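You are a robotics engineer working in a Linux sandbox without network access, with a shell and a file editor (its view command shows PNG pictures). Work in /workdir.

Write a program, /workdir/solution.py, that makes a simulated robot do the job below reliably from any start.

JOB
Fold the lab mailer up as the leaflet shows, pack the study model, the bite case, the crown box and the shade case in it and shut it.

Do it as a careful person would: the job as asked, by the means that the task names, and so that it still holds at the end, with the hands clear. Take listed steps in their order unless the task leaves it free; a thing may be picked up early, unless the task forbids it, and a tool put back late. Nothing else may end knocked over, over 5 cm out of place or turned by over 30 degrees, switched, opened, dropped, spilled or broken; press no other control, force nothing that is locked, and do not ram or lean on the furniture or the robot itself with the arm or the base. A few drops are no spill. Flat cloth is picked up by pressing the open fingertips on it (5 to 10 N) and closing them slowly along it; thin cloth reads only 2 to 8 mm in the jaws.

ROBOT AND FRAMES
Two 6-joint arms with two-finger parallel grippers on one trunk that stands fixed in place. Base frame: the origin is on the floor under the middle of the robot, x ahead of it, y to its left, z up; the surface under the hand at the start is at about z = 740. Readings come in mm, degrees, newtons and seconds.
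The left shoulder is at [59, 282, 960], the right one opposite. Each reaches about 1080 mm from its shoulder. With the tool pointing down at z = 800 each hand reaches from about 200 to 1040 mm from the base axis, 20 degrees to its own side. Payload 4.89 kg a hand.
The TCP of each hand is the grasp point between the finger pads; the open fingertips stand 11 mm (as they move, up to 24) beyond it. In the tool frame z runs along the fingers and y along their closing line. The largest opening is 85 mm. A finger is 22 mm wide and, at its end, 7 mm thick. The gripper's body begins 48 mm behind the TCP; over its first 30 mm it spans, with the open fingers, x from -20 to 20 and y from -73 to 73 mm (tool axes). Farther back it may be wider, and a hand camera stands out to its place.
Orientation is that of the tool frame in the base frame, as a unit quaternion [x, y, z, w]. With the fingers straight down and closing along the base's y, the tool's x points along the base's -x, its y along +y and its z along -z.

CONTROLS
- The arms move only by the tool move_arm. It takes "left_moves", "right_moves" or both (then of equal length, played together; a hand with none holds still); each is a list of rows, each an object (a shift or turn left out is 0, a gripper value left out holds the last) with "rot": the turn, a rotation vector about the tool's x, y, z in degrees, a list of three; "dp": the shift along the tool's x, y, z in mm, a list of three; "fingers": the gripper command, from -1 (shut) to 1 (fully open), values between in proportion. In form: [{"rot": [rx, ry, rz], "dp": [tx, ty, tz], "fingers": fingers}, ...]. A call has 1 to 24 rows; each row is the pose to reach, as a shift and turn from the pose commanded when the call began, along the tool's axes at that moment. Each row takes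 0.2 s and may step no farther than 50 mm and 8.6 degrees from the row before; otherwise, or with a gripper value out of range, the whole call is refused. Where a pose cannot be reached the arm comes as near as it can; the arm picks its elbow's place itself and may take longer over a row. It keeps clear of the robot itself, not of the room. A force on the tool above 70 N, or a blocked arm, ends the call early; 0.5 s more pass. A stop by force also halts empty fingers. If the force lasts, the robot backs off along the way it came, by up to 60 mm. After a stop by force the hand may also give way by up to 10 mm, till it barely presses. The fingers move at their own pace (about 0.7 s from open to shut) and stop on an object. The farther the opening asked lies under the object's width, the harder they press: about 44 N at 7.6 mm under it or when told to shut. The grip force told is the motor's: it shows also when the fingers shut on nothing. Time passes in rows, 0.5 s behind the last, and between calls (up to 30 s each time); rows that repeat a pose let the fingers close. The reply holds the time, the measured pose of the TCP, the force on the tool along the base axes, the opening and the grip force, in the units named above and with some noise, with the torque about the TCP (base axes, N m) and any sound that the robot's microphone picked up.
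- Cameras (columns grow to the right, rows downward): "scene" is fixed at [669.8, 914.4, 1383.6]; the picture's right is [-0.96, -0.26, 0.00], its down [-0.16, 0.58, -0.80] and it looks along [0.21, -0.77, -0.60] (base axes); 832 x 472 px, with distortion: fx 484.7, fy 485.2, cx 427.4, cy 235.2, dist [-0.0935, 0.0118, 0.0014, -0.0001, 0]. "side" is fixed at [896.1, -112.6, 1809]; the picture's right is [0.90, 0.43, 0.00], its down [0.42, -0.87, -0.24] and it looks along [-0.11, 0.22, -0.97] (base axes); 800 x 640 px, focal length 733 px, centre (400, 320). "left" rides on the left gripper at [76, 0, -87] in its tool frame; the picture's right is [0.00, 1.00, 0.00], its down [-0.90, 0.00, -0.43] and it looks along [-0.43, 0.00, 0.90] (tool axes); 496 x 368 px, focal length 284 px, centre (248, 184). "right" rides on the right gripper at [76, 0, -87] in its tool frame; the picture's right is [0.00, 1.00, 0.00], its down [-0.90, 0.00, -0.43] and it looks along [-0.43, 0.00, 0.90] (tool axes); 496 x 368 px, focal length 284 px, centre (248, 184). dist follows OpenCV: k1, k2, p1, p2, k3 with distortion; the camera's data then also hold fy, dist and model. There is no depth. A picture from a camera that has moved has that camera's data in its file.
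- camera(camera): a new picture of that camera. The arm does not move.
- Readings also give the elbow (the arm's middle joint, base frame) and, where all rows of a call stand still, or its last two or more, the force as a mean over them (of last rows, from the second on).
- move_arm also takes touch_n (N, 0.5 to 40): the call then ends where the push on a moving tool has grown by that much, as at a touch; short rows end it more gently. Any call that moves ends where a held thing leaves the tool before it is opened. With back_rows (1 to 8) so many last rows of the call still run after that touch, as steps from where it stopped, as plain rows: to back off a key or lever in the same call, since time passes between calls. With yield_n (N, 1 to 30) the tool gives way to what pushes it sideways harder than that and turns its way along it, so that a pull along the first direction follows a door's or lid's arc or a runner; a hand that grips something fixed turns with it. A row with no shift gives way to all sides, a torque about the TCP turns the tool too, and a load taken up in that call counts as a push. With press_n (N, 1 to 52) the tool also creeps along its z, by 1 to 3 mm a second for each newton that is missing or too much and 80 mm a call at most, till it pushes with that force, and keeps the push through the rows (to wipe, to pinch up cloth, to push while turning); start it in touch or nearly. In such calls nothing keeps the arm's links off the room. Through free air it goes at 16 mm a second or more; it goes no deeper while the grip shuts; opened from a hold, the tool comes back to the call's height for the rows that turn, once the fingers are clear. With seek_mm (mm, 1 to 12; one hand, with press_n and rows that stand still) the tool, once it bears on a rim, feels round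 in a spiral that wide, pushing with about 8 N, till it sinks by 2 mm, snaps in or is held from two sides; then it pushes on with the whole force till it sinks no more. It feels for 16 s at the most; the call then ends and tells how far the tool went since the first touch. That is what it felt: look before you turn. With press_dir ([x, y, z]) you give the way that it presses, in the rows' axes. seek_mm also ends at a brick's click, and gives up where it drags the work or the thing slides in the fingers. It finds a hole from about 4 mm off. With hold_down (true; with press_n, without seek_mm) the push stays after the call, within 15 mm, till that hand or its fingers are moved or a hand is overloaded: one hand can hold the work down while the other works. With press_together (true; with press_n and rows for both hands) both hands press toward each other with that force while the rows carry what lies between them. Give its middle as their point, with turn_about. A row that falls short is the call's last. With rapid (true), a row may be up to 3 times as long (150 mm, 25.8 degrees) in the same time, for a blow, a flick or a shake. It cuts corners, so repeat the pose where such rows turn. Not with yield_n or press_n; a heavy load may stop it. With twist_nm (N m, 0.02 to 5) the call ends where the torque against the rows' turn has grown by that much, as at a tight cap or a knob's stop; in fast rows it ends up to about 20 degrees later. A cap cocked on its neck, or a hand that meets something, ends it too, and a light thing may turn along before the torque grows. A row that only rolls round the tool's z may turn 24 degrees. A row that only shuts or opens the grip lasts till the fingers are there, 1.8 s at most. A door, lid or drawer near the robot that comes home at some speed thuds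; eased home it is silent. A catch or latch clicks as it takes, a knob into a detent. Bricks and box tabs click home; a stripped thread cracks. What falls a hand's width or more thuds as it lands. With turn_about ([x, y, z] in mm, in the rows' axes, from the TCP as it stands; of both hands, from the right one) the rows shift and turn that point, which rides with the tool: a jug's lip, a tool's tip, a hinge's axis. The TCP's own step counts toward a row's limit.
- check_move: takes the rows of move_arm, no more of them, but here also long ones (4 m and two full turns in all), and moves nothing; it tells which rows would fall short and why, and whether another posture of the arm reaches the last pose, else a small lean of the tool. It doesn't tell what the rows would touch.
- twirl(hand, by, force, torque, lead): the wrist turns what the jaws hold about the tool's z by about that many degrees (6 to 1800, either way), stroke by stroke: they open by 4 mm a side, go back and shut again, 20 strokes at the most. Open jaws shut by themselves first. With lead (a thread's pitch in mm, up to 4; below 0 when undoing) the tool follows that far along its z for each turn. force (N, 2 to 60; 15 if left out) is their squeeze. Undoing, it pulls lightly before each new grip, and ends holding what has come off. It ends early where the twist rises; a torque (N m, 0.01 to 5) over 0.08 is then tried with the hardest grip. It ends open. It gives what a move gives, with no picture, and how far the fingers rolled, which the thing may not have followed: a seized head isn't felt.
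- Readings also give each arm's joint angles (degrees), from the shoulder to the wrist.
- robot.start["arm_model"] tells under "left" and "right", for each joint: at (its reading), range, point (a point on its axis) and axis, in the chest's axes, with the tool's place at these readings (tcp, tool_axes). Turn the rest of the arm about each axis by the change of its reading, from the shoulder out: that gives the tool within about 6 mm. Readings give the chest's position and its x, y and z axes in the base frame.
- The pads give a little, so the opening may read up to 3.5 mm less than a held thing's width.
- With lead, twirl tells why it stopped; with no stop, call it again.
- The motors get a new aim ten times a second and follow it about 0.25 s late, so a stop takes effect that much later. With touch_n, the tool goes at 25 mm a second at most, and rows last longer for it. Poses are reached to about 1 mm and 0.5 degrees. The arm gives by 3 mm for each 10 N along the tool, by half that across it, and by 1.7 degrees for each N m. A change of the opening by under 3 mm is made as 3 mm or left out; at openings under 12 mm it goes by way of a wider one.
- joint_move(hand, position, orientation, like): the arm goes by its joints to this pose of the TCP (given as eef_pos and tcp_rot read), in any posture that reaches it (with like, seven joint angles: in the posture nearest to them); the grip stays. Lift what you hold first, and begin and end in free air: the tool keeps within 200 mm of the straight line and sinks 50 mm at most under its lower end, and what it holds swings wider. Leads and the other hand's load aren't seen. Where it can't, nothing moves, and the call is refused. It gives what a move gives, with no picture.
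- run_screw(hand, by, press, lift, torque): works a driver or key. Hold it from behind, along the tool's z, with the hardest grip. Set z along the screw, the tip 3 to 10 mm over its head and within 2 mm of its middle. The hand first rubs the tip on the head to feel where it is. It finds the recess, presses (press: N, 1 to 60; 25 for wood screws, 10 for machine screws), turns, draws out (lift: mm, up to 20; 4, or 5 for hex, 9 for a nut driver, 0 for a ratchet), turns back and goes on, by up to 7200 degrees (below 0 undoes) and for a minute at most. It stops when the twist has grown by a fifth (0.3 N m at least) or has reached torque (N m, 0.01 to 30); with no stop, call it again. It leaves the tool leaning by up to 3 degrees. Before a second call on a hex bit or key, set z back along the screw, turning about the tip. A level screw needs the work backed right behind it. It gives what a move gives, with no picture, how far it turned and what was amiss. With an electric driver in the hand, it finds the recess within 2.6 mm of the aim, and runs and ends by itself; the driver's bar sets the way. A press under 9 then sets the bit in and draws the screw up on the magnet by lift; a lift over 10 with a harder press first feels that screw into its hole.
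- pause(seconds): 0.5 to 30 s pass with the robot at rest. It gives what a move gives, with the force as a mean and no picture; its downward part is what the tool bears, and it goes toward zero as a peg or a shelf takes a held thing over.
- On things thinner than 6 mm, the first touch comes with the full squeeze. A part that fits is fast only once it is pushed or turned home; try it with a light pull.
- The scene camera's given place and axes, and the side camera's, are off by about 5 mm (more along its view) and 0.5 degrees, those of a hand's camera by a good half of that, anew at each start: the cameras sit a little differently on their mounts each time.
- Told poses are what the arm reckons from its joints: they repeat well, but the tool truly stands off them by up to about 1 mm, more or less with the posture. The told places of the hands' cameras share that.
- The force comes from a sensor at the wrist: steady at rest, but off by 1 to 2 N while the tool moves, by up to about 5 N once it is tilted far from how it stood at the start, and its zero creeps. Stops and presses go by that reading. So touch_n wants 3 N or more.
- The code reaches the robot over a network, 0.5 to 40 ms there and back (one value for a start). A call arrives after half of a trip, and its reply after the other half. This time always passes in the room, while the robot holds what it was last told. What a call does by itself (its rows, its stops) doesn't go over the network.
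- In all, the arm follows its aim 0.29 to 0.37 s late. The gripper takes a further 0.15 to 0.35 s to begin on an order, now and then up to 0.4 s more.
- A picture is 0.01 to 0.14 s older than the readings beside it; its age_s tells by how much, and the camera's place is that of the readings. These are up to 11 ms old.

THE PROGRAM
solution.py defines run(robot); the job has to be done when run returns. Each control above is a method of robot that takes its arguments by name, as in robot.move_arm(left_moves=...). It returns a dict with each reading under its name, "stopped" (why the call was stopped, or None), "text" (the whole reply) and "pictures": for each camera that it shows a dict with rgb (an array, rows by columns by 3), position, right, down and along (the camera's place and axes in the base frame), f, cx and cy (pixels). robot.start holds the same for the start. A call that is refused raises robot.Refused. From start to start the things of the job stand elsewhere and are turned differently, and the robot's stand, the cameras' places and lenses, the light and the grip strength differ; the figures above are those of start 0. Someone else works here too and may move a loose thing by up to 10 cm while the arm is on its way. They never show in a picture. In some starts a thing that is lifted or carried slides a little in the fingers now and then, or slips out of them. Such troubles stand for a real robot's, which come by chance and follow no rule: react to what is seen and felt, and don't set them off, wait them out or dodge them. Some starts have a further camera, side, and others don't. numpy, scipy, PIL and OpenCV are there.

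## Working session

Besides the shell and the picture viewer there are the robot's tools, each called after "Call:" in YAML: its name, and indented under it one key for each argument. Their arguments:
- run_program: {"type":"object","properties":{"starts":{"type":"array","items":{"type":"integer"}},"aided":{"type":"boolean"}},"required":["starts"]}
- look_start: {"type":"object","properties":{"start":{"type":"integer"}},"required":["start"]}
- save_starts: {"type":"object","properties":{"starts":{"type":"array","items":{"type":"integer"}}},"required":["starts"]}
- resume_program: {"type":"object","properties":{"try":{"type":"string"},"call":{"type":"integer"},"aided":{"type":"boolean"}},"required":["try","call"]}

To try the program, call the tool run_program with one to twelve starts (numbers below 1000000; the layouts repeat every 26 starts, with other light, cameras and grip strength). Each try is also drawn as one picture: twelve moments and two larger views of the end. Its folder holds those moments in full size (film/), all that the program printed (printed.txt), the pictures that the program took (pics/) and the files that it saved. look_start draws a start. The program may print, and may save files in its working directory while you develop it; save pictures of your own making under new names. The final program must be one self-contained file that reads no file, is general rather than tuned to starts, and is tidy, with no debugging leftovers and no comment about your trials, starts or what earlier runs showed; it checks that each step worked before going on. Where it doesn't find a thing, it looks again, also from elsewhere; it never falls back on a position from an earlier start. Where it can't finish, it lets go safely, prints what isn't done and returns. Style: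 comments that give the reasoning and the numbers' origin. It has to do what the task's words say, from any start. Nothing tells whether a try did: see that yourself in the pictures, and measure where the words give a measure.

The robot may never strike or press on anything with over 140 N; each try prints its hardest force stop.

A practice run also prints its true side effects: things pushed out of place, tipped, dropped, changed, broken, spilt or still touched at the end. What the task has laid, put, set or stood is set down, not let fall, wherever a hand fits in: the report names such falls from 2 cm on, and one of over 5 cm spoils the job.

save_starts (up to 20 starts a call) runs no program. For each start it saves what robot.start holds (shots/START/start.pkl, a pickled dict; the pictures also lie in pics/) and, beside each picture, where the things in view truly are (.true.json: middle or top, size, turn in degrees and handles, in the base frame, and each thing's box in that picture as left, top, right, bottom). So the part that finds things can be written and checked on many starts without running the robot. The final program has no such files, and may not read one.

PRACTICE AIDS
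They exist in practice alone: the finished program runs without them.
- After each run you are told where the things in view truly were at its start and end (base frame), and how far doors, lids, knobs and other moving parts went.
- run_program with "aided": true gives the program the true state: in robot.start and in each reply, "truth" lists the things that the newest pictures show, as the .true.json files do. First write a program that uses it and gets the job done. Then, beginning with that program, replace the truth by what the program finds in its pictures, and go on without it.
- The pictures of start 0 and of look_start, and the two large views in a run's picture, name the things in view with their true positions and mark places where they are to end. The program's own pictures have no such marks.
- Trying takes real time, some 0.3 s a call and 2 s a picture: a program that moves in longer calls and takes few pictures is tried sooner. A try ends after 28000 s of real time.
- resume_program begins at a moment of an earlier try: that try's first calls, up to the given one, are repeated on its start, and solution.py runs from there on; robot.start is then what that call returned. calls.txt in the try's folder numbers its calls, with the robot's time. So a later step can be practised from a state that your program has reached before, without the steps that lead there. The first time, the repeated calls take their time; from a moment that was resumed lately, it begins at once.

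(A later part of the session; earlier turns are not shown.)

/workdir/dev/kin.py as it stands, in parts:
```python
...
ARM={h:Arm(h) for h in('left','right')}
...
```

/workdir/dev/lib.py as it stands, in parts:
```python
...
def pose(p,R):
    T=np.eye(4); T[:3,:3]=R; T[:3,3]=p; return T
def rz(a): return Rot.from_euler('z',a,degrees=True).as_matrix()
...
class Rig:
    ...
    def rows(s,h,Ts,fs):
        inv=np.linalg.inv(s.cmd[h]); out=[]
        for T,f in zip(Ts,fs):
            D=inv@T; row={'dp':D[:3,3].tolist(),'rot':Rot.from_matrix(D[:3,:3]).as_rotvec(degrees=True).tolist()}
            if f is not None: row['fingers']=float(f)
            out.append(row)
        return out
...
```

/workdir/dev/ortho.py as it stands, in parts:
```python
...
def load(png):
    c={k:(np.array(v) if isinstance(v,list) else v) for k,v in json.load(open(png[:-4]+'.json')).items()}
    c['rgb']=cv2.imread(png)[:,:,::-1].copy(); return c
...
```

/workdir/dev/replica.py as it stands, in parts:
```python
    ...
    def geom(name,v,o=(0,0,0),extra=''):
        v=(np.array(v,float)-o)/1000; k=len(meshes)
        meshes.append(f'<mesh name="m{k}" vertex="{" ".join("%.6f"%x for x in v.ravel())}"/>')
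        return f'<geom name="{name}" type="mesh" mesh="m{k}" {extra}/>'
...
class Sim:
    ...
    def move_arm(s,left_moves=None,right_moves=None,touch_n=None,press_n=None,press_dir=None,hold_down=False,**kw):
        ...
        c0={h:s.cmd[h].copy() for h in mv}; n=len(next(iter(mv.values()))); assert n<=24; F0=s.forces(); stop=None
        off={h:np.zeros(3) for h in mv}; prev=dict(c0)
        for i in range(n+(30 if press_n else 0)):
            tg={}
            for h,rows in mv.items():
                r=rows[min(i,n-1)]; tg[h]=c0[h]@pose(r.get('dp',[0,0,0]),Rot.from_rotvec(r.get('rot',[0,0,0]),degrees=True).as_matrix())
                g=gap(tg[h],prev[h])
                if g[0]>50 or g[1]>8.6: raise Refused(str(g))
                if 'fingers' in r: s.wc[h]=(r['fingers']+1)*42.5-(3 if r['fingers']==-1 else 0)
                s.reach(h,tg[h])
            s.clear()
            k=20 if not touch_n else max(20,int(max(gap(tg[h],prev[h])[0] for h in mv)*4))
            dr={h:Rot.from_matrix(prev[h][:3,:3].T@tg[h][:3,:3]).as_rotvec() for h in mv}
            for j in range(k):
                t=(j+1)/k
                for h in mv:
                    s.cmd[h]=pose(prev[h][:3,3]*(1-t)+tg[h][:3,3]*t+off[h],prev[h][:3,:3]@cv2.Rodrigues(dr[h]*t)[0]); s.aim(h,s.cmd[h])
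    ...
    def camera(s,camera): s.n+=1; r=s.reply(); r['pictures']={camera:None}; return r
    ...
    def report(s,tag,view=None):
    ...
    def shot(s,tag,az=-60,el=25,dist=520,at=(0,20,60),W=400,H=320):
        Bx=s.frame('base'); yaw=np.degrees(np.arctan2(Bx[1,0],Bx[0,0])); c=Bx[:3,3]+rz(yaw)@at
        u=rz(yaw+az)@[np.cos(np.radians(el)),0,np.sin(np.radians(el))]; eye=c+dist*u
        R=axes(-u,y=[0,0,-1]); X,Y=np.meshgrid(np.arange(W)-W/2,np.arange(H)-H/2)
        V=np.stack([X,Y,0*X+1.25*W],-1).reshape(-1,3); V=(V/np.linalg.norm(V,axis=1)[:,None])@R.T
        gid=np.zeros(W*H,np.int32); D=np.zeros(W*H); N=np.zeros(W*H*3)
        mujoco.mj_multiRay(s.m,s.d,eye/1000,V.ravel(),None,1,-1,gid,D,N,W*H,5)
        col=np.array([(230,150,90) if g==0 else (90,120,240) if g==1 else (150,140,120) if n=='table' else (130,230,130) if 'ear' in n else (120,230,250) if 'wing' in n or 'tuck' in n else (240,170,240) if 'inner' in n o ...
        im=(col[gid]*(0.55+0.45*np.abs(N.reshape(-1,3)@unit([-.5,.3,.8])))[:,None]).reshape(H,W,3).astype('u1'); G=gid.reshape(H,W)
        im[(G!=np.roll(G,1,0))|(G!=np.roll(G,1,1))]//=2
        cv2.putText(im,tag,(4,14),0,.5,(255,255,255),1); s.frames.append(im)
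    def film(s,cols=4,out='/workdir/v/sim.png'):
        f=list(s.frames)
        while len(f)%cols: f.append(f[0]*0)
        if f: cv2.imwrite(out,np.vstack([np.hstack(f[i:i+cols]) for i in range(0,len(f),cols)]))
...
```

```bash
cd /workdir && python - <<'E'
import sys; sys.path.insert(0,'dev')
from replica import *
import time
for h in ARM: print(h,ARM[h].rng.tolist(),ARM[h].pt,ARM[h].ax)
s=Sim(pose([664,16,740],rz(-90)),575); m,d=s.m,s.d
for n in('left palm','left wrist','left camera','left +pad'):
    g=m.geom(n); print(n,d.geom_xpos[g.id],g.rbound,g.group,g.rgba,g.bodyid)
gid=np.zeros(1,np.int32); p=d.geom_xpos[m.geom('left wrist').id]
t=time.time()
for i in range(1000): r=mujoco.mj_ray(m,d,p+[0.5,0,0],np.array([-1.,0,0]),None,1,-1,gid)
print(r,gid,time.time()-t)
E
cat runs/013_start23/printed.txt | head -30; cat runs/014_start23/printed.txt | cut -c1-250
python - <<'E'
import json,glob
for i in range(26):
    t={}
    for f in glob.glob(f'/workdir/shots/{i}/pics/*.true.json'):
        j=json.load(open(f)); j=j['things'] if isinstance(j,dict) else j
        for x in j: t[x['name']]=x
    m=t['lab mailer']; y=t.get('yellow job tray',{})
    print(i,m['centre'],m['yaw'],m['size'],y.get('centre'),y.get('yaw'))
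E
```

```text
left [[-170.0, 170.0], [-95.0, 112.0], [2.0, 164.0], [-66.0, 273.0], [-170.0, 170.0], [-175.0, 175.0]] [[  59.9  420.   960.1]
 [  58.4  282.   960.1]
 [ 178.4  411.7 1368.2]
 [ 560.7  407.7 1281.7]
 [ 559.4  280.7 1281.7]
 [ 659.3  279.6 1181.7]] [[ 0.  0. -1.]
 [ 0.  1.  0.]
 [ 0.  1.  0.]
 [-0. -1.  0.]
 [ 1. -0. -0.]
 [ 0.  0.  1.]]
right [[-170.0, 170.0], [-95.0, 112.0], [2.0, 164.0], [-66.0, 273.0], [-170.0, 170.0], [-175.0, 175.0]] [[  59.9 -420.   960.1]
 [  61.4 -282.   960.1]
 [ 141.8 -413.9 1377.1]
 [ 515.9 -418.  1260. ]
 [ 517.3 -291.1 1260. ]
 [ 617.4 -292.2 1160.1]] [[ 0.  0.  1.]
 [ 0.  1.  0.]
 [ 0.  1.  0.]
 [-0. -1.  0.]
 [-1.  0. -0.]
 [ 0. -0. -1.]]
left palm [0.7 0.3 1.1] [0.1] [0] [0.5 0.5 0.5 1. ] [19]
left wrist [0.7 0.3 1.2] [0.1] [0] [0.5 0.5 0.5 1. ] [19]
left camera [0.6 0.3 1.1] [0.] [0] [0.5 0.5 0.5 1. ] [19]
left +pad [0.7 0.3 1. ] [0.] [0] [0.5 0.5 0.5 1. ] [21]
0.46199999999999997 [19] 0.0031588077545166016
[2]  left p [494.8  31.  728.8] err [0.3 0.  0.3] 0.3 F [ 1.6  2.1 -2.8] M [-0.17, -0.21, -0.33] w 0.0 20.4
[2]  right p [701.3  -4.9 770.1] err [-0.9  0.3  0.5] 0.1 F [0.5 1.  2. ] M [-0.22, -0.06, 0.12] w 0.0 18.1
[3] hold right p [701.5  -5.2 767.1] err [0. 0. 0.] 0.0 F [-10.8  -1.2  34.8] M [-0.02, 0.18, 0.17] w 0.0 18.3
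at 90 87.8 [664.0, 16.0, 742.0] 0 [-1.8 -3.1 -5.2]
  back 44.4 [664.0, 16.0, 741.0] 0 [-1.6  1.7 -2.7]
at 120 117.7 [664.0, 16.0, 741.0] 0 [-0.2 -3.  -2.5]
  back 60.9 [664.0, 16.0, 741.0] 0 [-1.7  1.7 -3. ]
at 145 140.3 [665.0, 16.0, 741.0] 0 [-1.9 -8.3  0.6]
  back 73.9 [665.0, 16.0, 741.0] 0 [-1.8  1.4 -3.1]
at 160 149.3 [667.0, 16.0, 741.0] 0 [ -1.6 -13.3   7.6]
  back 82.2 [667.0, 16.0, 741.0] 0 [-1.4  1.5 -3.2]
  SHORT 12 left 8.9 mm 0.2 deg ['right_still pressing with: 35', "left joints allow a turn about the tool's z of: [100.0, -240.0]"]
at 175 162.0 [667.0, 16.0, 741.0] 0 [ -5.  -17.1  31.5]
  SHORT 14 left 8.4 mm 0.1 deg ['right_still pressing with: 35', "left joints allow a turn about the tool's z of: [100.0, -240.0]"]
  back 91.7 [667.0, 16.0, 741.0] 0 [-1.8  1.4 -2.7]
10 s 91.7 [667.0, 16.0, 741.0] 0 [-1.9  1.8 -3.1]
  SHORT 15 right 15.0 mm 0.7 deg ["left joints allow a turn about the tool's z of: [110.0, -240.0]", "right joints allow a turn about the tool's z of: [340.0, -10.0]"]
  SHORT 16 left 128.2 mm 117.4 deg ['right hand out of reach, approached as far as the arm can: row 8 (row 8: joint 6 at its end (1 is at the shoulder); short by 3.0 mm and 3.0 degrees)', "left joints allow a turn about the tool's z of: [30.0, -310.0]", "right joints allow a turn about the tool's z of: [350.0, 0.0]"]
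  SHORT 16 right 85.3 mm 97.1 deg ['right hand out of reach, approached as far as the arm can: row 8 (row 8: joint 6 at its end (1 is at the shoulder); short by 3.0 mm and 3.0 degrees)', "left joints allow a turn about the tool's z of: [30.0, -310.0]", "right joints allow a turn about the tool's z of: [350.0, 0.0]"]
[16]  left p [541.9  89.7 900.2] err [0. 0. 0.] 0.0 F [ 2.   1.8 -2.8] M [-0.37, -0.04, -0.39] w 0.0 20.5
[16]  right p [667.6   0.1 926.9] err [0. 0. 0.] 0.0 F [-1.8  3.2  1.4] M [-0.42, -0.16, -0.19] w 0.0 18.4
[20]  left p [600.1 200.5 930.5] err [0.1 0.5 0.5] 0.5 F [ 0.1 -0.6  0. ] M [0.08, -0.01, 0.0] w 85.2 0.1
[20]  right p [667.6   0.1 926.8] err [ 0.   0.  -0.1] 0.2 F [-1.8  3.3  1.4] M [-0.44, -0.17, -0.19] w 0.0 18.5
[2]  left p [494.5  30.9 729. ] err [ 0.  -0.1  0.5] 0.3 F [ 1.3  2.  -2.6] M [-0.18, -0.24, -0.31] w 0.0 20.6
[2]  right p [701.2  -4.9 769.7] err [-1.   0.3  0.1] 0.4 F [0.3 1.5 1.3] M [-0.23, -0.04, 0.13] w 0.0 18.1
[3] hold right p [701.5  -5.1 767.1] err [0. 0. 0.] 0.0 F [-10.4  -1.2  34.6] M [0.01, 0.22, 0.19] w 0.0 18.3
1 at 122.0 [664.0, 16.0, 741.0] 0 [-1.1 -2.8 -2.8]
   back 62.7 [664.0, 16.0, 741.0] 0 [-2.   1.5 -2.6]
2 at 124.1 [664.0, 16.0, 741.0] 0 [-1.5 -2.9 -2.3]
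   back 67.0 [664.0, 16.0, 741.0] 0 [-2.   1.6 -2.9]
3 at 123.8 [664.0, 16.0, 741.0] 0 [-1.3 -1.9 -2.4]
   back 69.2 [664.0, 16.0, 741.0] 0 [-1.6  1.7 -2.9]
10s at 123.6 [664.0, 16.0, 741.0] 0 [-1.5 -2.  -2.4]
   held 123.2 [665.0, 16.0, 741.0] 0 [-1.  -1.3 -1.9]
   back 72.7 [665.0, 16.0, 741.0] 0 [-1.9  1.8 -2.8]
30s at 124.3 [665.0, 16.0, 741.0] 0 [-1.5 -2.1 -2.4]
   held 123.7 [665.0, 16.0, 741.0] 0 [-1.1 -1.2 -1.8]
   back 73.4 [665.0, 16.0, 741.0] 0 [-1.9  1.9 -2.8]
rest 73.4 [665.0, 16.0, 741.0] 0 [-1.8  1.8 -2.9]
135 at 133.0 [665.0, 16.0, 741.0] 0 [ 0.2 -2.5 -2. ]
   back 75.8 [665.0, 16.0, 741.0] 0 [-2.   1.6 -2.6]
{'right back ear': 0.0, 'left back ear': 0.0, 'left wall top': 0.1, 'right wall top': 0.0, 'left outer wall': 0.1, 'right outer wall': 0.1, 'left inner wall': 0.0, 'right inner wall': 0.0, 'right lid wing': 0.0, 'left lid wing': 0.0, 'back wall': 0.0
143 at 139.0 [665.0, 16.0, 741.0] 0 [-1.3 -7.3 -0.3]
   back 78.8 [666.0, 16.0, 741.0] 0 [-2.   1.5 -2.8]
{'right back ear': 0.0, 'left back ear': 0.0, 'left wall top': 0.1, 'right wall top': 0.0, 'left outer wall': 0.0, 'right outer wall': 0.0, 'left inner wall': 0.0, 'right inner wall': 0.0, 'right lid wing': 0.0, 'left lid wing': 0.0, 'back wall': 0.0
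0 [823.0, 262.0, 741.0] -5.0 [196.0, 113.0, 3.0] [843.0, -121.0, 745.0] -17.0
1 [751.0, 136.0, 741.0] -122.0 [196.0, 113.0, 3.0] [832.0, -240.0, 745.0] -90.0
2 [805.0, 176.0, 741.0] 40.0 [196.0, 113.0, 3.0] [733.0, -136.0, 745.0] 120.0
3 [766.0, 206.0, 741.0] -100.0 [196.0, 113.0, 3.0] None None
4 [828.0, 140.0, 741.0] 32.0 [196.0, 113.0, 3.0] [709.0, -223.0, 745.0] 67.0
5 [797.0, 173.0, 741.0] 40.0 [196.0, 113.0, 3.0] [750.0, -164.0, 745.0] -29.0
6 [867.0, 160.0, 741.0] 38.0 [196.0, 113.0, 3.0] [747.0, -205.0, 745.0] -167.0
7 [847.0, 263.0, 741.0] 55.0 [196.0, 113.0, 3.0] [805.0, -139.0, 745.0] 138.0
8 [767.0, 160.0, 741.0] -53.0 [196.0, 113.0, 3.0] [717.0, -211.0, 745.0] -28.0
9 [733.0, 133.0, 741.0] -49.0 [196.0, 113.0, 3.0] [835.0, -185.0, 745.0] -70.0
10 [762.0, 183.0, 741.0] -76.0 [196.0, 113.0, 3.0] None None
11 [849.0, 233.0, 741.0] 31.0 [196.0, 113.0, 3.0] [788.0, -130.0, 745.0] -29.0
12 [811.0, 243.0, 741.0] 32.0 [196.0, 113.0, 3.0] None None
13 [779.0, 148.0, 741.0] -132.0 [196.0, 113.0, 3.0] None None
14 [780.0, 317.0, 741.0] -119.0 [196.0, 113.0, 3.0] [806.0, -86.0, 745.0] -176.0
15 [860.0, 131.0, 741.0] 45.0 [196.0, 113.0, 3.0] [896.0, -217.0, 745.0] 122.0
16 [738.0, 270.0, 741.0] -144.0 [196.0, 113.0, 3.0] [723.0, -127.0, 745.0] -172.0
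17 [754.0, 88.0, 741.0] -76.0 [196.0, 113.0, 3.0] [809.0, -313.0, 745.0] -2.0
18 [761.0, 223.0, 741.0] -64.0 [196.0, 113.0, 3.0] [777.0, -89.0, 745.0] -14.0
19 [810.0, 95.0, 741.0] 17.0 [196.0, 113.0, 3.0] [734.0, -233.0, 745.0] 145.0
20 [733.0, 200.0, 741.0] -85.0 [196.0, 113.0, 3.0] [709.0, -151.0, 745.0] -178.0
21 [861.0, 190.0, 741.0] 54.0 [196.0, 113.0, 3.0] None None
22 [771.0, 107.0, 741.0] -69.0 [196.0, 113.0, 3.0] [716.0, -258.0, 745.0] -86.0
23 [737.0, 18.0, 741.0] -109.0 [196.0, 113.0, 3.0] None None
24 [784.0, 154.0, 741.0] -134.0 [196.0, 113.0, 3.0] [868.0, -187.0, 745.0] -165.0
25 [826.0, 247.0, 741.0] 7.0 [196.0, 113.0, 3.0] None None
```

```bash
cd /workdir && python - <<'E'
import re
s=open('dev/replica.py').read()
s=s.replace("""        mujoco.mj_multiRay(s.m,s.d,eye/1000,V.ravel(),None,1,-1,gid,D,N,W*H,5)
""","""        N=N.reshape(-1,3); e=eye/1000
        for i in range(W*H): mujoco.mj_ray(s.m,s.d,e,V[i],None,1,-1,gid[i:i+1],N[i])
""")
s=s.replace("s.wc[h]=(r['fingers']+1)*42.5-(3 if r['fingers']==-1 else 0)","s.wc[h]=(r['fingers']+1)*42.5")
open('dev/replica.py','w').write(s)
E
python dev/replica.py; cat dev/e5.py; cat runs/011_start23/calls.txt | cut -c1-200 | head
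```

```text
[2]  left p [664.  100.  766.8] err [0. 0. 0.] 0.0 F [ 0.1  0.1 20.2] M [0, 0, 0] w -0.1 0.6
[2]  right p [664. -50. 784.] err [-0. -0.  0.] 0.0 F [0. 0. 0.] M [0, 0, 0] w 85.0 0.0
3.9999999999996705 0.6309294700622559
== t t=4 [664.   16.  741.5] yaw -90.0 
     touch: L pad > base 3
1.191622257232666
def run(robot):
    g=Rig(robot)
    def st():
        m=g.truth['lab mailer']; return np.array([m['centre'][0],m['centre'][1],m['yaw']])
    sg=1
    for f,N,mm in ((1,3,8),(1,6,8),(1,12,8),(1,30,8),(1,6,3),(1,6,25),(-1,6,8),(0,6,8)):
        B=g.box()
        R=axes([0,0,-1],x=B[:3,:3]@[0,-1,0]); L={1:11,-1:24,0:21}[f]
        c=B[:3,3]
        g.go(left=tip(c+[0,0,25],R,(0,0,L)),fing={'left':f},hold=3)
        g.go(left=tip(c+[0,0,-3],R,(0,0,L)),mm=4,kw=dict(touch_n=3)); z=g.meas('left')[2,3]
        g.play({'left':[g.cmd['left']]*3},press_n=N)
        a=st(); T=g.cmd['left'].copy(); T[:3,3]+=[0,60*sg,0]; T[:3,:3]=rz(15*sg)@T[:3,:3]
        g.go(left=T,mm=mm,deg=mm/4,kw=dict(press_n=N))
        print(f,N,mm,'z',z,'moved',st()-a,g.F('left'),g.last['left_moment'],g.last['left_grip_width']); sg=-sg
        g.go(left=shift(g.cmd['left'],[0,0,25]))
1 3.6 s move_arm
2 6.0 s move_arm
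3 9.3 s move_arm
4 10.4 s move_arm
5 13.7 s move_arm
6 14.5 s move_arm
7 16.4 s move_arm
8 17.7 s move_arm
9 20.2 s move_arm
10 22.2 s move_arm
```

View /workdir/v/sim.png

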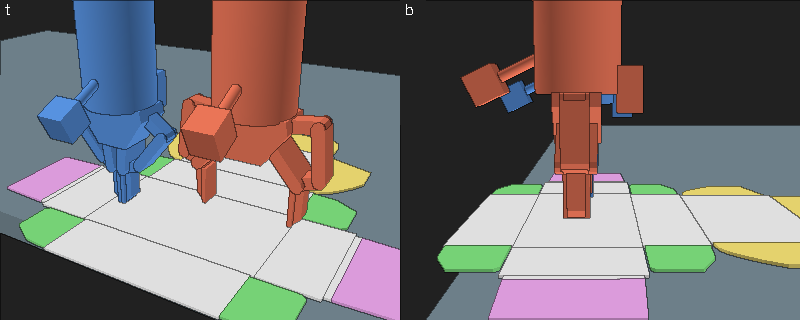

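```bash
cd /workdir
cat > dev/mv.py <<'E'
import numpy as np, cv2, pickle
from scipy.spatial.transform import Rotation as Rot
np.set_printoptions(precision=1, suppress=True, linewidth=200)
HANDS=('left','right')
def unit(v):
    v=np.asarray(v,float); return v/np.linalg.norm(v)
def pose(p,R):
    T=np.eye(4); T[:3,:3]=R; T[:3,3]=p; return T
def rv(ax,a): return cv2.Rodrigues(unit(ax)*np.radians(a))[0]
def rz(a): return rv([0,0,1],a)
def cos(a): return np.cos(np.radians(a))
def sin(a): return np.sin(np.radians(a))
def axes(z,x=None,y=None):
    z=unit(z)
    if x is not None:
        x=np.asarray(x,float); x=unit(x-z*(x@z)); y=np.cross(z,x)
    else:
        y=np.asarray(y,float); y=unit(y-z*(y@z)); x=np.cross(y,z)
    return np.stack([x,y,z],1)
def between(A,B,t):
    r=Rot.from_matrix(A[:3,:3].T@B[:3,:3]).as_rotvec()
    return pose(A[:3,3]*(1-t)+B[:3,3]*t,A[:3,:3]@Rot.from_rotvec(r*t).as_matrix())
def gap(A,B):
    return np.linalg.norm(A[:3,3]-B[:3,3]),np.degrees(Rot.from_matrix(A[:3,:3].T@B[:3,:3]).magnitude())
def shift(T,d):
    T=T.copy(); T[:3,3]+=d; return T
def reach(w): return np.sqrt(57.5**2-(w/2-5.8)**2)-33.2
def tip(p,R,off=(0,0,24)): return pose(np.array(p,float)-R@np.array(off,float),R)
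CAMR=axes([-0.43,0,0.90],y=[0,1,0])
def look_pose(eye,target,right):
    R=axes(np.array(target,float)-eye,y=right)@CAMR.T
    return pose(np.array(eye,float)-R@np.array([76,0,-87.]),R)
def span(a,b,step): return np.linspace(a,b,int(np.ceil(abs(b-a)/step))+1)
class Rig:
    def __init__(s,robot):
        s.r=robot; s.last=robot.start; s.cmd={h:s.meas(h) for h in HANDS}; s.w={h:s.width(h) for h in HANDS}; s.n=0; s.truth={}; s.take(robot.start); s.B=np.eye(4)
    def meas(s,h): return pose(s.last[h+'_eef_pos'],Rot.from_quat(s.last[h+'_tcp_rot']).as_matrix())
    def width(s,h): return s.last[h+'_grip_width']
    def F(s,h): return s.B[:3,:3].T@s.last[h+'_force']
    def at(s,h): return np.linalg.inv(s.B)@s.cmd[h]
    def take(s,rep):
        if 'left_eef_pos' in rep: s.last=rep
        t=rep.get('truth')
        if t:
            if isinstance(t,dict): t=t.get('things',t)
            for x in t: s.truth[x['name']]=x
        for l in rep.get('text','').split('\n'):
            if 'sound' in l or 'heard' in l: print('   SOUND',s.n,l)
        return rep
    def cam(s,c):
        s.n+=1; return s.take(s.r.camera(camera=c))['pictures'][c]
    def play(s,paths,**kw):
        n=len(next(iter(paths.values())))
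        for i in range(0,n,24):
            a={}
            for h,p in paths.items():
                inv=np.linalg.inv(s.cmd[h]); rows=a[h+'_moves']=[]
                for T,w in p[i:i+24]:
                    D=inv@T; row={'dp':D[:3,3].tolist(),'rot':Rot.from_matrix(D[:3,:3]).as_rotvec(degrees=True).tolist()}
                    if abs(w-s.w[h])>.01: row['fingers']=float(np.clip(w/42.5-1,-1,1))
                    rows.append(row); s.w[h]=w
                s.cmd[h]=T
            s.n+=1; rep=s.take(s.r.move_arm(**a,**kw))
            short='out of reach' in rep['text']
            if short: print('  SHORT',s.n,[l for l in rep['text'].split('\n') if 'out of reach' in l])
            if rep['stopped'] or short or 'press_n' in kw:
                for h in paths: s.cmd[h]=s.meas(h)
                if rep['stopped'] and 'as much as was asked' not in rep['stopped']:
                    print('  STOP',s.n,rep['stopped'])
                    if 'limit' in rep['stopped'] or 'blocked' in rep['stopped']: raise SystemError('force stop')
                if short: raise SystemError('short')
                if rep['stopped']: break
        return rep
    def go(s,ways,mm=40,deg=8,hold=0,**kw):
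        """ways: {hand: waypoint or list}; waypoint = pose in box frame, (pose, opening) or opening"""
        ways={h:(t if isinstance(t,list) else [t]) for h,t in ways.items()}
        paths={h:[] for h in ways}; cur={h:(s.cmd[h],s.w[h]) for h in ways}
        for k in range(max(map(len,ways.values()))):
            nx={}
            for h,t in ways.items():
                t=t[min(k,len(t)-1)]
                nx[h]=(s.B@t[0],t[1]) if isinstance(t,tuple) else (cur[h][0],t) if np.isscalar(t) else (s.B@t,cur[h][1])
            n=max(1,*[int(np.ceil(max(np.array(gap(cur[h][0],nx[h][0]))/(mm,deg))-1e-6)) for h in ways])
            for h in ways: paths[h]+=[(between(cur[h][0],nx[h][0],(i+1)/n),nx[h][1]) for i in range(n)]
            cur=nx
        for h in ways: paths[h]+=[paths[h][-1]]*hold
        return s.play(paths,**kw)
    def press(s,h,n=35):
        return s.play({h:[(s.cmd[h],s.w[h])]*4},press_n=n,hold_down=True,press_dir=(s.cmd[h][:3,:3].T@[0,0,-1]).tolist())
    def say(s,tag,*hs):
        for h in hs:
            print(f"[{s.n}] {tag} {h} p",(np.linalg.inv(s.B)@s.meas(h))[:3,3],'err',s.B[:3,:3].T@(s.meas(h)[:3,3]-s.cmd[h][:3,3]),'%.1f'%gap(s.meas(h),s.cmd[h])[1],'F',s.F(h),'w',s.width(h),s.last[h+'_grasp_force'])
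    def box(s):
        m=s.truth['lab mailer']; c=m['centre']
        return pose([c[0],c[1],740],rz(m['yaw']))
    def rep(s,tag,*view):
        if hasattr(s.r,'report'): return s.r.report(tag,view or None)
        m=s.truth['lab mailer']; ab=lambda n:''.join(w[0] for w in n.split()).upper() if ' ' in n else n
        print(f"[{s.n}] {tag} t={s.last['time']:.0f}",m['centre'],m['yaw'],m.get('tilt'),' '.join(f"{ab(n[11:])}={t['now']:.0f}" for n,t in sorted(s.truth.items()) if abs(t.get('now',0))>2.5),'| F',s.F('left'),s.F('right'),s.width('left'),s.width('right'))
E
cat > dev/f1.py <<'E'
UP=np.array([0,0,1.])
def side_hand(s): return ('left','right')[::-s]
def sideR(s,p): return axes([-s*cos(p),0,-sin(p)],x=[0,-1,0])
# outline of one shut finger: (distance behind the tip, half thickness)
BACK=np.linspace(0,40,41); THICK=np.interp(BACK,[0,6.5,8.5,40],[4.4,10,12,12.5])
def ride(angle,pitch,r,length):
    """(out, up) from the crease, of the shut tips' middle that carry a panel at this angle"""
    a=pitch-angle
    b=np.r_[BACK,BACK]; t=np.r_[THICK,-THICK]
    along=r+b*cos(a)-t*sin(a); into=b*sin(a)+t*cos(a)
    d=into[along<=length].max()+1.4
    return r*cos(angle)+d*sin(angle),1.4+r*sin(angle)-d*cos(angle)
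def precrease(g,s):
    f,h=side_hand(s)
    def on(a):
        p=np.interp(a,[60,160],[30,65]); u,z=ride(a,p,np.interp(a,[20,70],[53,48]),64)
        return tip([s*(161+u),-38,z],sideR(s,p))
    H=tip([s*107,12,9],sideR(-s,50))
    g.go({f:(shift(on(-10),[s*35,0,70]),0),h:(shift(H,50*UP),0)})
    g.go({f:[shift(on(-10),[s*35,0,0]),on(-10)],h:H}); g.press(h); g.rep('under',-70,20)
    g.go({f:[on(a) for a in span(-10,60,7)]}); g.rep('60',-70,20)
    g.go({f:[on(a) for a in span(60,150,7)]},hold=2); g.rep('150',-70,20)
    g.go({f:[on(a) for a in span(150,60,15)]+[shift(on(60),[s*20,0,60])]}); g.rep('back')
    g.go({h:shift(H,70*UP)})
def jaw(s,p,u,z,w,y=0):
    """the outer finger's tip (its pad side) at u, z"""
    R=sideR(s,p); return tip([s*u,y,z],R,(0,-s*w/2,reach(w))),w
def roll(g,s):
    f,h=side_hand(s)
    def lift(a,p,w,y,r=47):
        d=1.4+max(0,(61-r)*np.tan(np.radians(p-a)))
        return jaw(s,p,98.3+r*cos(a)+d*sin(a),1.4+r*sin(a)-d*cos(a),w,y)
    A=lift(-6,15,85,-42)
    H=tip([-s*20,10,9],sideR(-s,60))
    g.go({f:(shift(A[0],[s*60,0,60]),85),h:(shift(H,50*UP),0)})
    g.go({f:[shift(A[0],[s*60,0,0]),A],h:H}); g.press(h); g.rep('under',-70,20)
    way=[lift(a,np.interp(a,[0,90],[15,45]),85,np.interp(a,[25,75],[-42,0])) for a in span(-6,88,7)]
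    g.go({f:way[:8]}); g.rep('half',-70,20)
    g.go({f:way[8:]}); g.rep('up',-90,15)
    g.go({f:[jaw(s,45,101.5,48,w) for w in span(85,52,4)]}); g.rep('narrow',-90,15)
    g.go({f:[jaw(s,p,101,48,52) for p in span(45,90,6)]}); g.rep('vertical',-90,15)
    g.go({f:[jaw(s,90,101,z,w) for z,w in zip(np.linspace(48,28,7),np.linspace(52,34,7))]},mm=2.5); g.rep('down',-90,15)
    g.go({f:[jaw(s,90,101,28,w) for w in span(34,16,3)]},mm=1,hold=2); g.rep('16',-90,15)
    g.go({f:jaw(s,90,98,28,6)},hold=5); g.rep('shut',-90,15)
E
cat > dev/t1.py <<'E'
import sys; sys.path.insert(0,'/workdir/dev')
import replica
exec(open('/workdir/dev/mv.py').read()); exec(open('/workdir/dev/f1.py').read())
B=pose([610,260,740],rz(-90))
sim=replica.Sim(B,590); g=Rig(sim); g.B=B
for s in (-1,):
    precrease(g,s); roll(g,s)
sim.film()
E
time python dev/t1.py
```

```text
  STOP 2 the force on the tool passed its limitTraceback (most recent call last):
  File "/workdir/dev/t1.py", line 7, in <module>
    precrease(g,s); roll(g,s)
    ~~~~~~~~~^^^^^
  File "<string>", line 20, in precrease
  File "<string>", line 87, in go
  File "<string>", line 70, in play
SystemError: force stop

real	0m1.200s
user	0m1.195s
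sys	0m0.071s
```

View /workdir/v/sim.png

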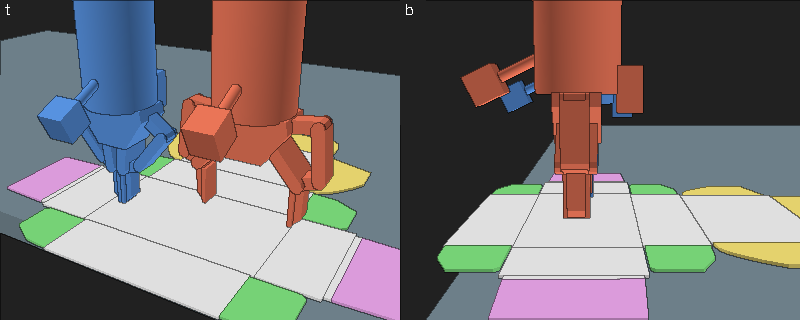

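```bash
cd /workdir && cat > dev/h.py <<'E'
import sys,traceback; sys.path.insert(0,'/workdir/dev')
import replica
def load(*fs):
    G={}
    for f in ('mv',)+fs: exec(compile(open(f'/workdir/dev/{f}.py').read(),f+'.py','exec'),G)
    return G
def trial(sim,fn,cols=4):
    try: fn()
    except Exception:
        print(traceback.format_exc(limit=-4)[-600:]); sim.report('FAIL',(-70,20)); sim.shot('FAIL2',20,25)
    sim.film(cols)
E
cat > dev/t1.py <<'E'
from h import *
globals().update(load('f1'))
B=pose([610,260,740],rz(-90))
sim=replica.Sim(B,590); g=Rig(sim); g.B=B
def f():
    for s in (-1,): precrease(g,s); roll(g,s)
trial(sim,f)
E
time python dev/t1.py
```

```text
  STOP 2 the force on the tool passed its limit
for s in (-1,): precrease(g,s); roll(g,s)
                    ~~~~~~~~~^^^^^
  File "f1.py", line 20, in precrease
    g.go({f:[shift(on(-10),[s*35,0,0]),on(-10)],h:H}); g.press(h); g.rep('under',-70,20)
    ~~~~^^^^^^^^^^^^^^^^^^^^^^^^^^^^^^^^^^^^^^^^^^^^^
  File "mv.py", line 87, in go
    return s.play(paths,**kw)
           ~~~~~~^^^^^^^^^^^^
  File "mv.py", line 70, in play
    if 'limit' in rep['stopped'] or 'blocked' in rep['stopped']: raise SystemError('force stop')
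                                                                 ^^^^^^^^^^^^^^^^^^^^^^^^^^^^^^^
SystemError: force stop

== FAIL t=4 [610.  260.  741.4] yaw -90.0 
     touch: L palm > table 78
real	0m1.543s
user	0m1.882s
sys	0m0.068s
```

```bash
cd /workdir && sed -i 's/,-38,z\]/,-44,z]/; s/85,-42)/85,-44)/; s/\[-42,0\]/[-44,0]/' dev/f1.py && sed -i 's/\[610,260/[607,260/' dev/t1.py && time python dev/t1.py
```

```text
== under t=6 [606.9 260.3 741.4] yaw -90.0 
     touch: L housing > table 4, R pad > L outer wall 18
== 60 t=8 [607.4 260.3 741.4] yaw -89.8 LOW=0/5 LWT=52/52 LIW=8/11
     touch: L housing > table 3, R pad > L outer wall 18, L backing > L inner wall 3
== 150 t=12 [608.3 259.6 741.5] yaw -89.2 LOW=0/5 LWT=142/142 LIW=7/11
     touch: R pad > L outer wall 18, L backing > L inner wall 2, L pad > L inner wall 3
== back t=14 [608.4 259.3 741.4] yaw -89.2 LOW=0/5 LWT=83/142 LIW=-0/11
     touch: R pad > L outer wall 19, L pad > L inner wall 2
== under t=18 [608.4 259.6 741.5] yaw -89.2 LOW=-0/5 LWT=83/142 LIW=-0/11
     touch: R pad > L outer wall 17, R pad > base 19
== half t=20 [608.5 259.6 741.5] yaw -89.2 LOW=39/39 LWT=83/142 LIW=0/11
     touch: R pad > base 19, L pad > L outer wall 5
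== up t=22 [608.6 259.4 741.5] yaw -89.3 LOW=86/86 LWT=83/142 LIW=0/11
     touch: R pad > base 19, L pad > L outer wall 5
== narrow t=24 [608.6 259.1 741.5] yaw -89.3 LOW=86/88 LWT=83/142 LIW=0/11
     touch: R pad > base 18, L pad > L outer wall 3
== vertical t=26 [608.5 258.9 741.5] yaw -89.2 LOW=87/88 LWT=107/142 LIW=3/11
     touch: R pad > base 18, L pad > L outer wall 2, L pad > L inner wall 1
== down t=29 [608.5 258.8 741.4] yaw -89.2 LOW=87/88 LWT=135/142 LIW=6/11
     touch: R pad > base 18, L pad > L outer wall 3, L pad > L inner wall 2
== 16 t=32 [608.4 259.  741.4] yaw -89.3 LOW=86/88 LWT=152/152 LIW=6/11
     touch: R pad > base 18, L pad > L outer wall 9, L pad > L inner wall 11
== shut t=34 [608.4 259.2 741.4] yaw -89.4 LOW=85/88 LWT=156/156 LIW=3/11
     touch: R pad > base 19, L pad > L outer wall 16, L pad > L inner wall 14, L pad > L wall top 5
real	0m12.369s
user	0m13.622s
sys	0m0.059s
```

View /workdir/v/sim.png

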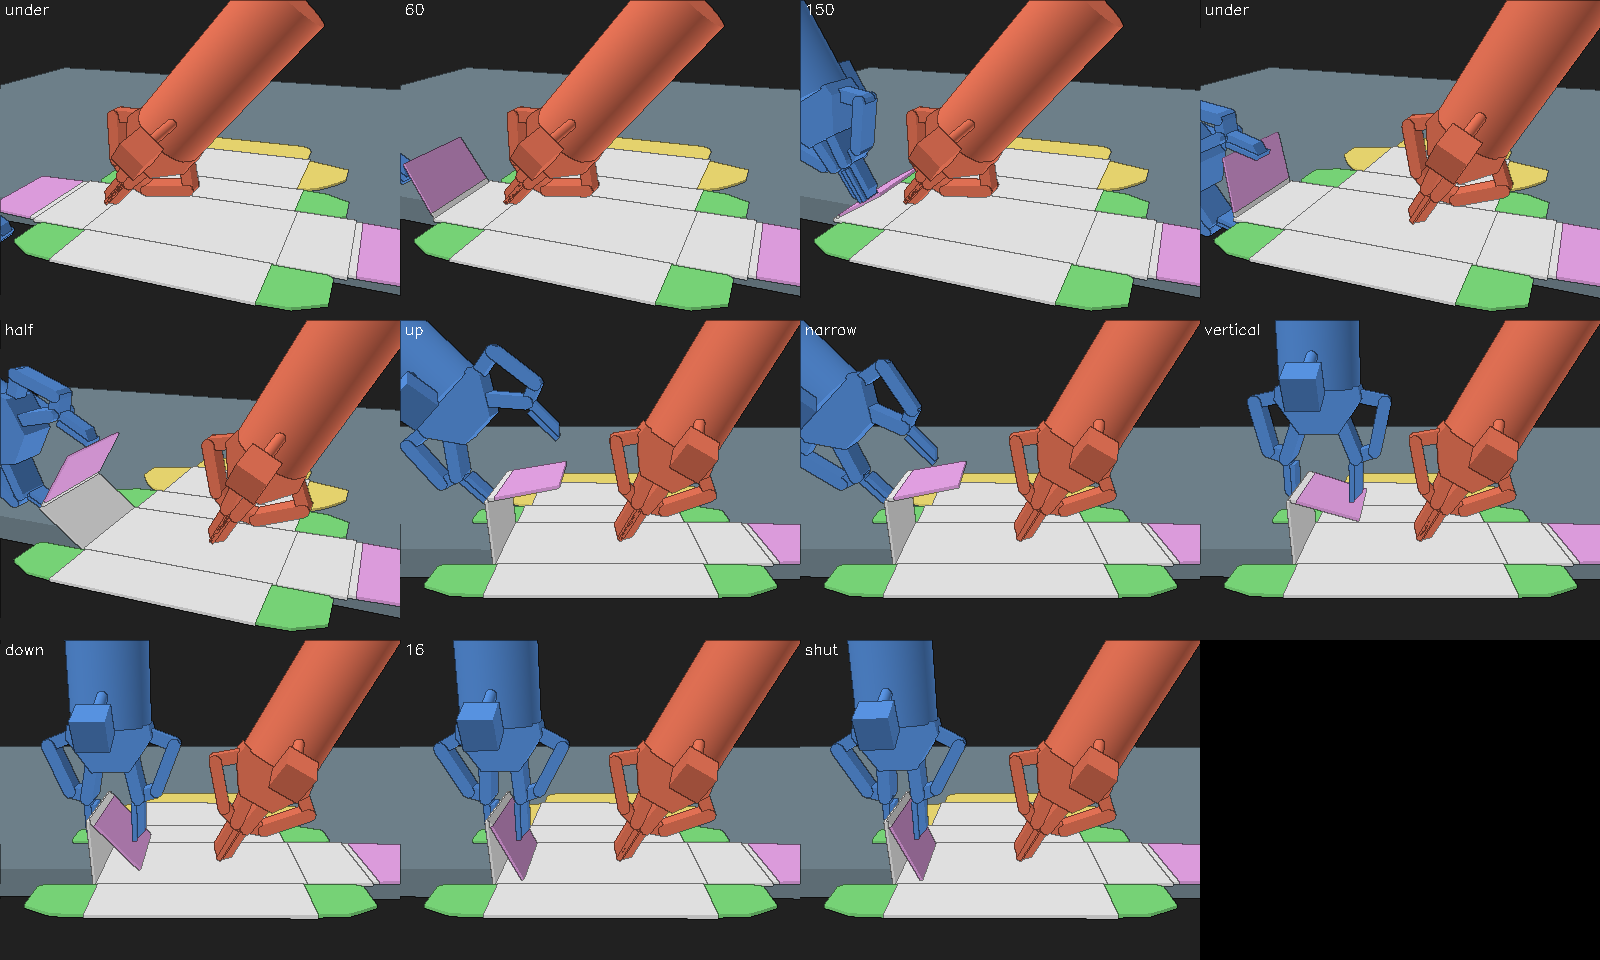

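```bash
cd /workdir && cat > mk.sh <<'E'
#!/bin/bash
cd /workdir; (cat dev/mv.py; for f in "$@"; do cat dev/$f.py; done) > solution.py
E
python - <<'E'
s=open('/workdir/dev/f1.py').read()
s=s.replace("return tip([s*(161+u),-44,z],sideR(s,p))","return tip([s*(161+u),-44,z],rz(-s*np.interp(a,[10,60],[10,0]))@sideR(s,p))")
open('/workdir/dev/f1.py','w').write(s)
E
cat > dev/x1.py <<'E'
def run(robot):
    g=Rig(robot); g.B=pose([664,16,740],rz(-90))
    R=axes([0,0,-1],x=[0,-1,0])
    g.go({'left':tip([-156,70,30],R),'right':tip([156,70,30],R)})
    g.go({'left':tip([-156,70,.7],R),'right':tip([156,70,.7],R)},mm=10,hold=1)
    d=np.array([-244,-72-3,0])
    g.go({'left':tip(d+[-156,70,.7],R),'right':tip(d+[156,70,.7],R)},mm=12,hold=1)
    g.go({'left':tip(d+[-156,70,90],R),'right':tip(d+[156,70,90],R)})
    g.cam('side'); g.rep('placed'); g.B=g.box()
    precrease(g,-1); g.cam('scene'); g.rep('')
    roll(g,-1); g.cam('scene'); g.cam('left')
    g.go({'left':30},hold=3); g.rep('open')
    g.go({'left':shift(g.at('left'),100*UP)}); g.cam('left'); g.rep('end')
E
./mk.sh f1 x1; python dev/t1.py | head -4
```

```text
== under t=6 [606.9 260.3 741.4] yaw -90.0 
     touch: L housing > table 4, R pad > L outer wall 18
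== 60 t=8 [607.3 260.3 741.4] yaw -89.8 LOW=0/5 LWT=52/52 LIW=8/11
     touch: L housing > table 2, R pad > L outer wall 18, L backing > L inner wall 3
```

Call:
resume_program:
  try: "011_start23"
  call: 4
  aided: true

```text
start 23: the program crashed; ended at 20 s after 5 calls; force stops 0; side effects: none; picture: runs/015_start23/film.png
truly, at the start (base frame, mm): lab mailer middle [737.0, 18.0, 741.0], turned -109.0 degrees; study model middle [789.0, -324.0, 759.0], turned -22.0 degrees; lab mailer inside top [741.0, 17.0, 743.0], turned -109.0 degrees; bite case middle [868.0, -357.0, 758.0], turned -22.0 degrees; crown box middle [816.0, -250.0, 756.0], turned -22.0 degrees; shade case middle [896.0, -287.0, 755.0], turned -22.0 degrees; lab mailer front wall middle [655.0, 46.0, 741.0], turned to 0.0 degrees (shut 90.0, open 0.0); lab mailer left front ear middle [695.0, 159.0, 741.0], turned to -0.0 degrees (shut 90.0, open 0.0); lab mailer right front ear middle [618.0, -68.0, 741.0], turned to -0.0 degrees (shut 90.0, open 0.0); lab mailer left outer wall middle [779.0, 140.0, 741.0], turned to -0.0 degrees (shut 90.0, open 0.0); lab mailer right inner wall middle [675.0, -168.0, 741.0], turned to 0.0 degrees (shut 90.0, open 0.0); lab mailer left wall top middle [789.0, 172.0, 741.0], turned to 0.0 degrees (shut 90.0, open 0.0); lab mailer left inner wall middle [800.0, 204.0, 741.0], turned to 0.0 degrees (shut 90.0, open 0.0); lab mailer right outer wall middle [696.0, -104.0, 741.0], turned to -0.0 degrees (shut 90.0, open 0.0); lab mailer right wall top middle [685.0, -136.0, 741.0], turned to 0.0 degrees (shut 90.0, open 0.0); lab mailer back wall middle [820.0, -10.0, 741.0], turned to -0.0 degrees (shut 90.0, open 0.0)
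truly, at the end (base frame, mm): lab mailer middle [636.0, 106.0, 742.0], turned -88.0 degrees; study model middle [789.0, -324.0, 759.0], turned -22.0 degrees; lab mailer inside top [640.0, 106.0, 743.0], turned -88.0 degrees; bite case middle [868.0, -357.0, 758.0], turned -22.0 degrees; crown box middle [816.0, -250.0, 756.0], turned -22.0 degrees; shade case middle [896.0, -287.0, 755.0], turned -22.0 degrees; lab mailer back wall middle [723.0, 108.0, 742.0], turned to 0.0 degrees (shut 90.0, open 0.0); lab mailer front wall middle [549.0, 103.0, 742.0], turned to 0.0 degrees (shut 90.0, open 0.0); lab mailer left inner wall middle [630.0, 302.0, 742.0], turned to -0.0 degrees (shut 90.0, open 0.0); lab mailer right outer wall middle [640.0, -23.0, 742.0], turned to 0.0 degrees (shut 90.0, open 0.0); lab mailer left outer wall middle [632.0, 235.0, 742.0], turned to 0.0 degrees (shut 90.0, open 0.0); lab mailer right back ear middle [725.0, -11.0, 742.0], turned to 0.0 degrees (shut 90.0, open 0.0); lab mailer left back ear middle [718.0, 228.0, 742.0], turned to 0.0 degrees (shut 90.0, open 0.0); lab mailer lid middle [808.0, 111.0, 742.0], turned to -0.0 degrees (shut 90.0, open 0.0); lab mailer left wall top middle [631.0, 269.0, 742.0], turned to 0.0 degrees (shut 90.0, open 0.0); lab mailer right front ear middle [554.0, -17.0, 742.0], turned to 0.0 degrees (shut 90.0, open 0.0)
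truly, parts that move: lab mailer front wall turns from 90 (shut) to 0 (open) degrees: 0 at the start, 0 to 0 on the way, 0 at the end; lab mailer left front ear turns from 90 (shut) to 0 (open) degrees: -0 at the start, -0 to -0 on the way, -0 at the end; lab mailer right front ear turns from 90 (shut) to 0 (open) degrees: -0 at the start, -0 to -0 on the way, 0 at the end; lab mailer left outer wall turns from 90 (shut) to 0 (open) degrees: -0 at the start, -0 to -0 on the way, 0 at the end; lab mailer right inner wall turns from 90 (shut) to 0 (open) degrees: 0 at the start, 0 to 0 on the way, 0 at the end; lab mailer left wall top turns from 90 (shut) to 0 (open) degrees: 0 at the start, 0 to 0.1 on the way, 0 at the end; lab mailer left inner wall turns from 90 (shut) to 0 (open) degrees: 0 at the start, 0 to 0 on the way, -0 at the end; lab mailer right outer wall turns from 90 (shut) to 0 (open) degrees: -0 at the start, -0 to -0 on the way, 0 at the end
Traceback (most recent call last):
  File "solution.py", line 152, in run
    g.cam('side'); g.rep('placed'); g.B=g.box()
                   ~~~~~^^^^^^^^^^
  File "solution.py", line 97, in rep
    if hasattr(s.r,'report'): return s.r.report(tag,view or None)
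                                     ~~~~~~~~~~^^^^^^^^^^^^^^^^^^
TypeError: Robot.__getattr__.<locals>.call() takes 0 positional arguments but 2 were given
```

View /workdir/runs/015_start23/film.png

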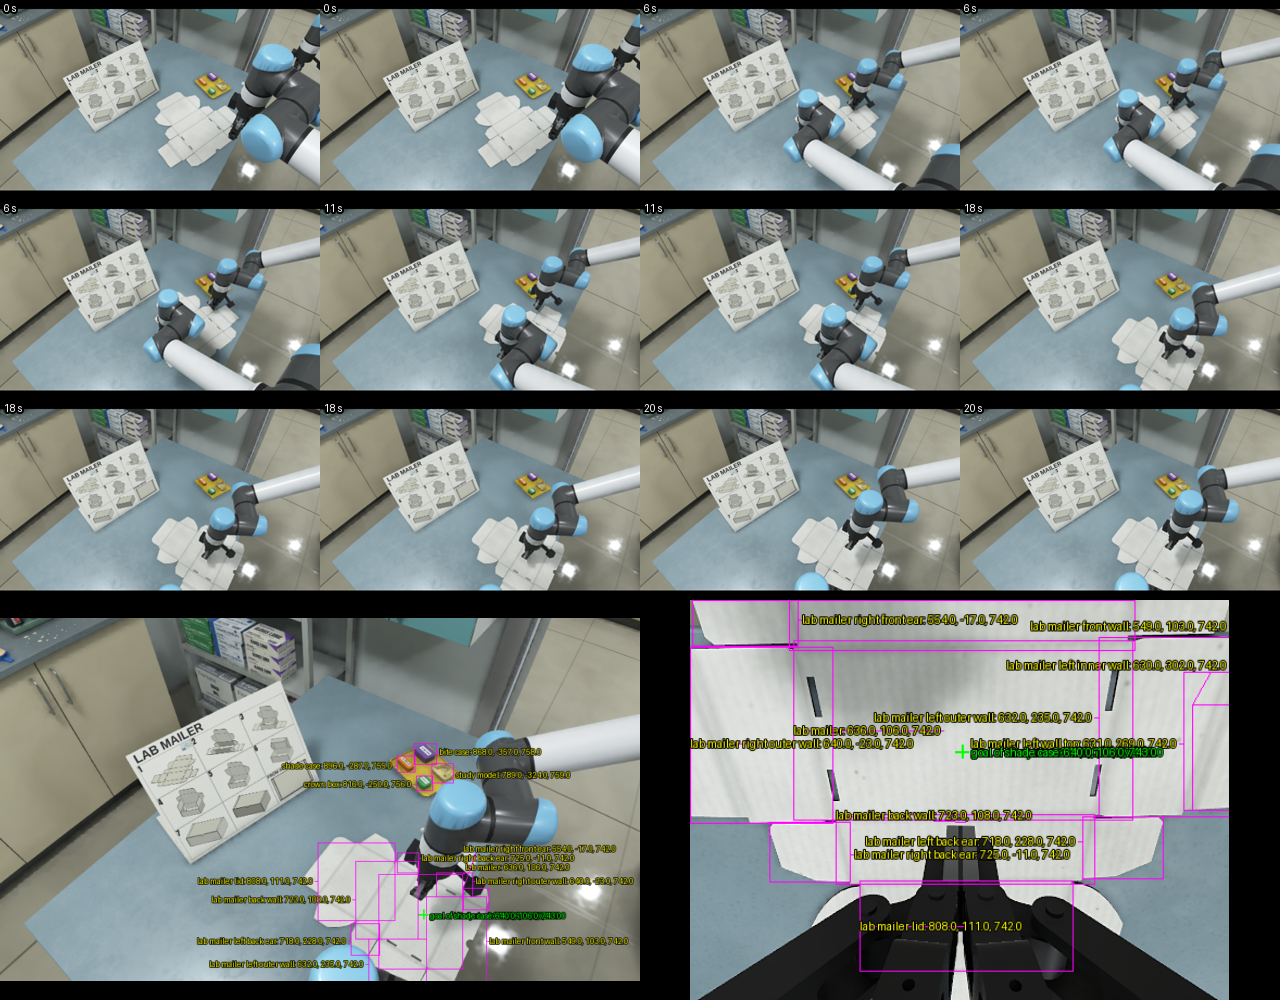

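```bash
cd /workdir && cat dev/e4.py; cat runs/015_start23/calls.txt; ls runs/015_start23/*
```

```text
def run(robot):
    g=Rig(robot)
    B=g.box()
    def W(x,y,z): return (B@[x,y,z,1])[:3]
    def D(x,y,z): return B[:3,:3]@[x,y,z]
    def rep(t): print(t,g.angles().get('front wall'),g.truth['lab mailer']['centre'],g.truth['lab mailer']['yaw'],B[:3,:3].T@g.F('left'))
    R=axes([0,0,-1],x=D(0,-1,0))
    g.go(left=tip(W(-156,72,25),R),right=tip(W(156,72,25),R),fing={'left':-1,'right':-1})
    g.go(left=tip(W(-156,72,0.7),R),right=tip(W(156,72,0.7),R),mm=8)
    B2=pose([660,18,740],rz(-90))
    path=g.line(B,B2,mm=6,deg=2)
    g.play({h:[b@np.linalg.inv(B)@g.cmd[h] for b in path] for h in('left','right')}); rep('pushed'); g.say('','left','right')
    g.go(left=shift(g.cmd['left'],[0,0,80]),right=shift(g.cmd['right'],[0,0,80]))
    B=g.box(); assert B[0,3]<668
    RR=axes(D(-1.0,0,-1),x=D(1,0,0))
    dn=(RR.T@[0,0,-1]).tolist()
    R2=axes(D(0,1,-0.8),x=D(-1,0,0))
    g.go(right=tip(W(50,3,30),RR,(0,0,11)),left=tip(W(-55,-170,80),R2),fing={'right':1})
    r=g.go(right=tip(W(50,3,13),RR,(0,0,11))); 
    r=g.play({'right':[g.cmd['right']]*6},press_n=25,hold_down=True,press_dir=dn); g.say('hold','right')
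    def face(a,r=45,o=0):
        a=np.radians(a); return W(-55,-56.5-r*np.cos(a)-(1.5+o)*np.sin(a),1.5+r*np.sin(a)-(1.5+o)*np.cos(a))
    g.go(left=[tip(W(-55,-140,-20),R2)])
    def on(a,o=0): return tip(face(a,56,o),R2,(0,4.4*np.sign(R2[2,1]),24))
    g.go(left=on(-10),mm=5,hold=3); rep('under')
    prev=-10
    for A in (5,10,20,30,45,60,90,110,130):
        g.go(left=[on(a) for a in np.arange(prev,A+1,5)],hold=3); rep('at %d'%A)
        if A==90: g.cam('scene')
        prev=max(-10,A-70)
        g.go(left=[on(a) for a in np.arange(A,prev-1,-5)],hold=3); rep('  back')
    r=robot.pause(seconds=10); g.take(r); rep('10 s')
    r=robot.pause(seconds=30); g.take(r); rep('40 s')
1 3.6 s move_arm
2 6.0 s move_arm
3 9.3 s move_arm
4 10.4 s move_arm
5 11.4 s move_arm
6 12.9 s move_arm
7 18.2 s move_arm
8 19.5 s move_arm
9 19.5 s camera
runs/015_start23/calls.txt
runs/015_start23/film.png
runs/015_start23/printed.txt
runs/015_start23/solution.py

runs/015_start23/film:
00_0s.png
01_0s.png
02_6s.png
03_6s.png
04_6s.png
05_11s.png
06_11s.png
07_18s.png
08_18s.png
09_18s.png
10_20s.png
11_20s.png

runs/015_start23/pics:
012_side.json
012_side.png
```

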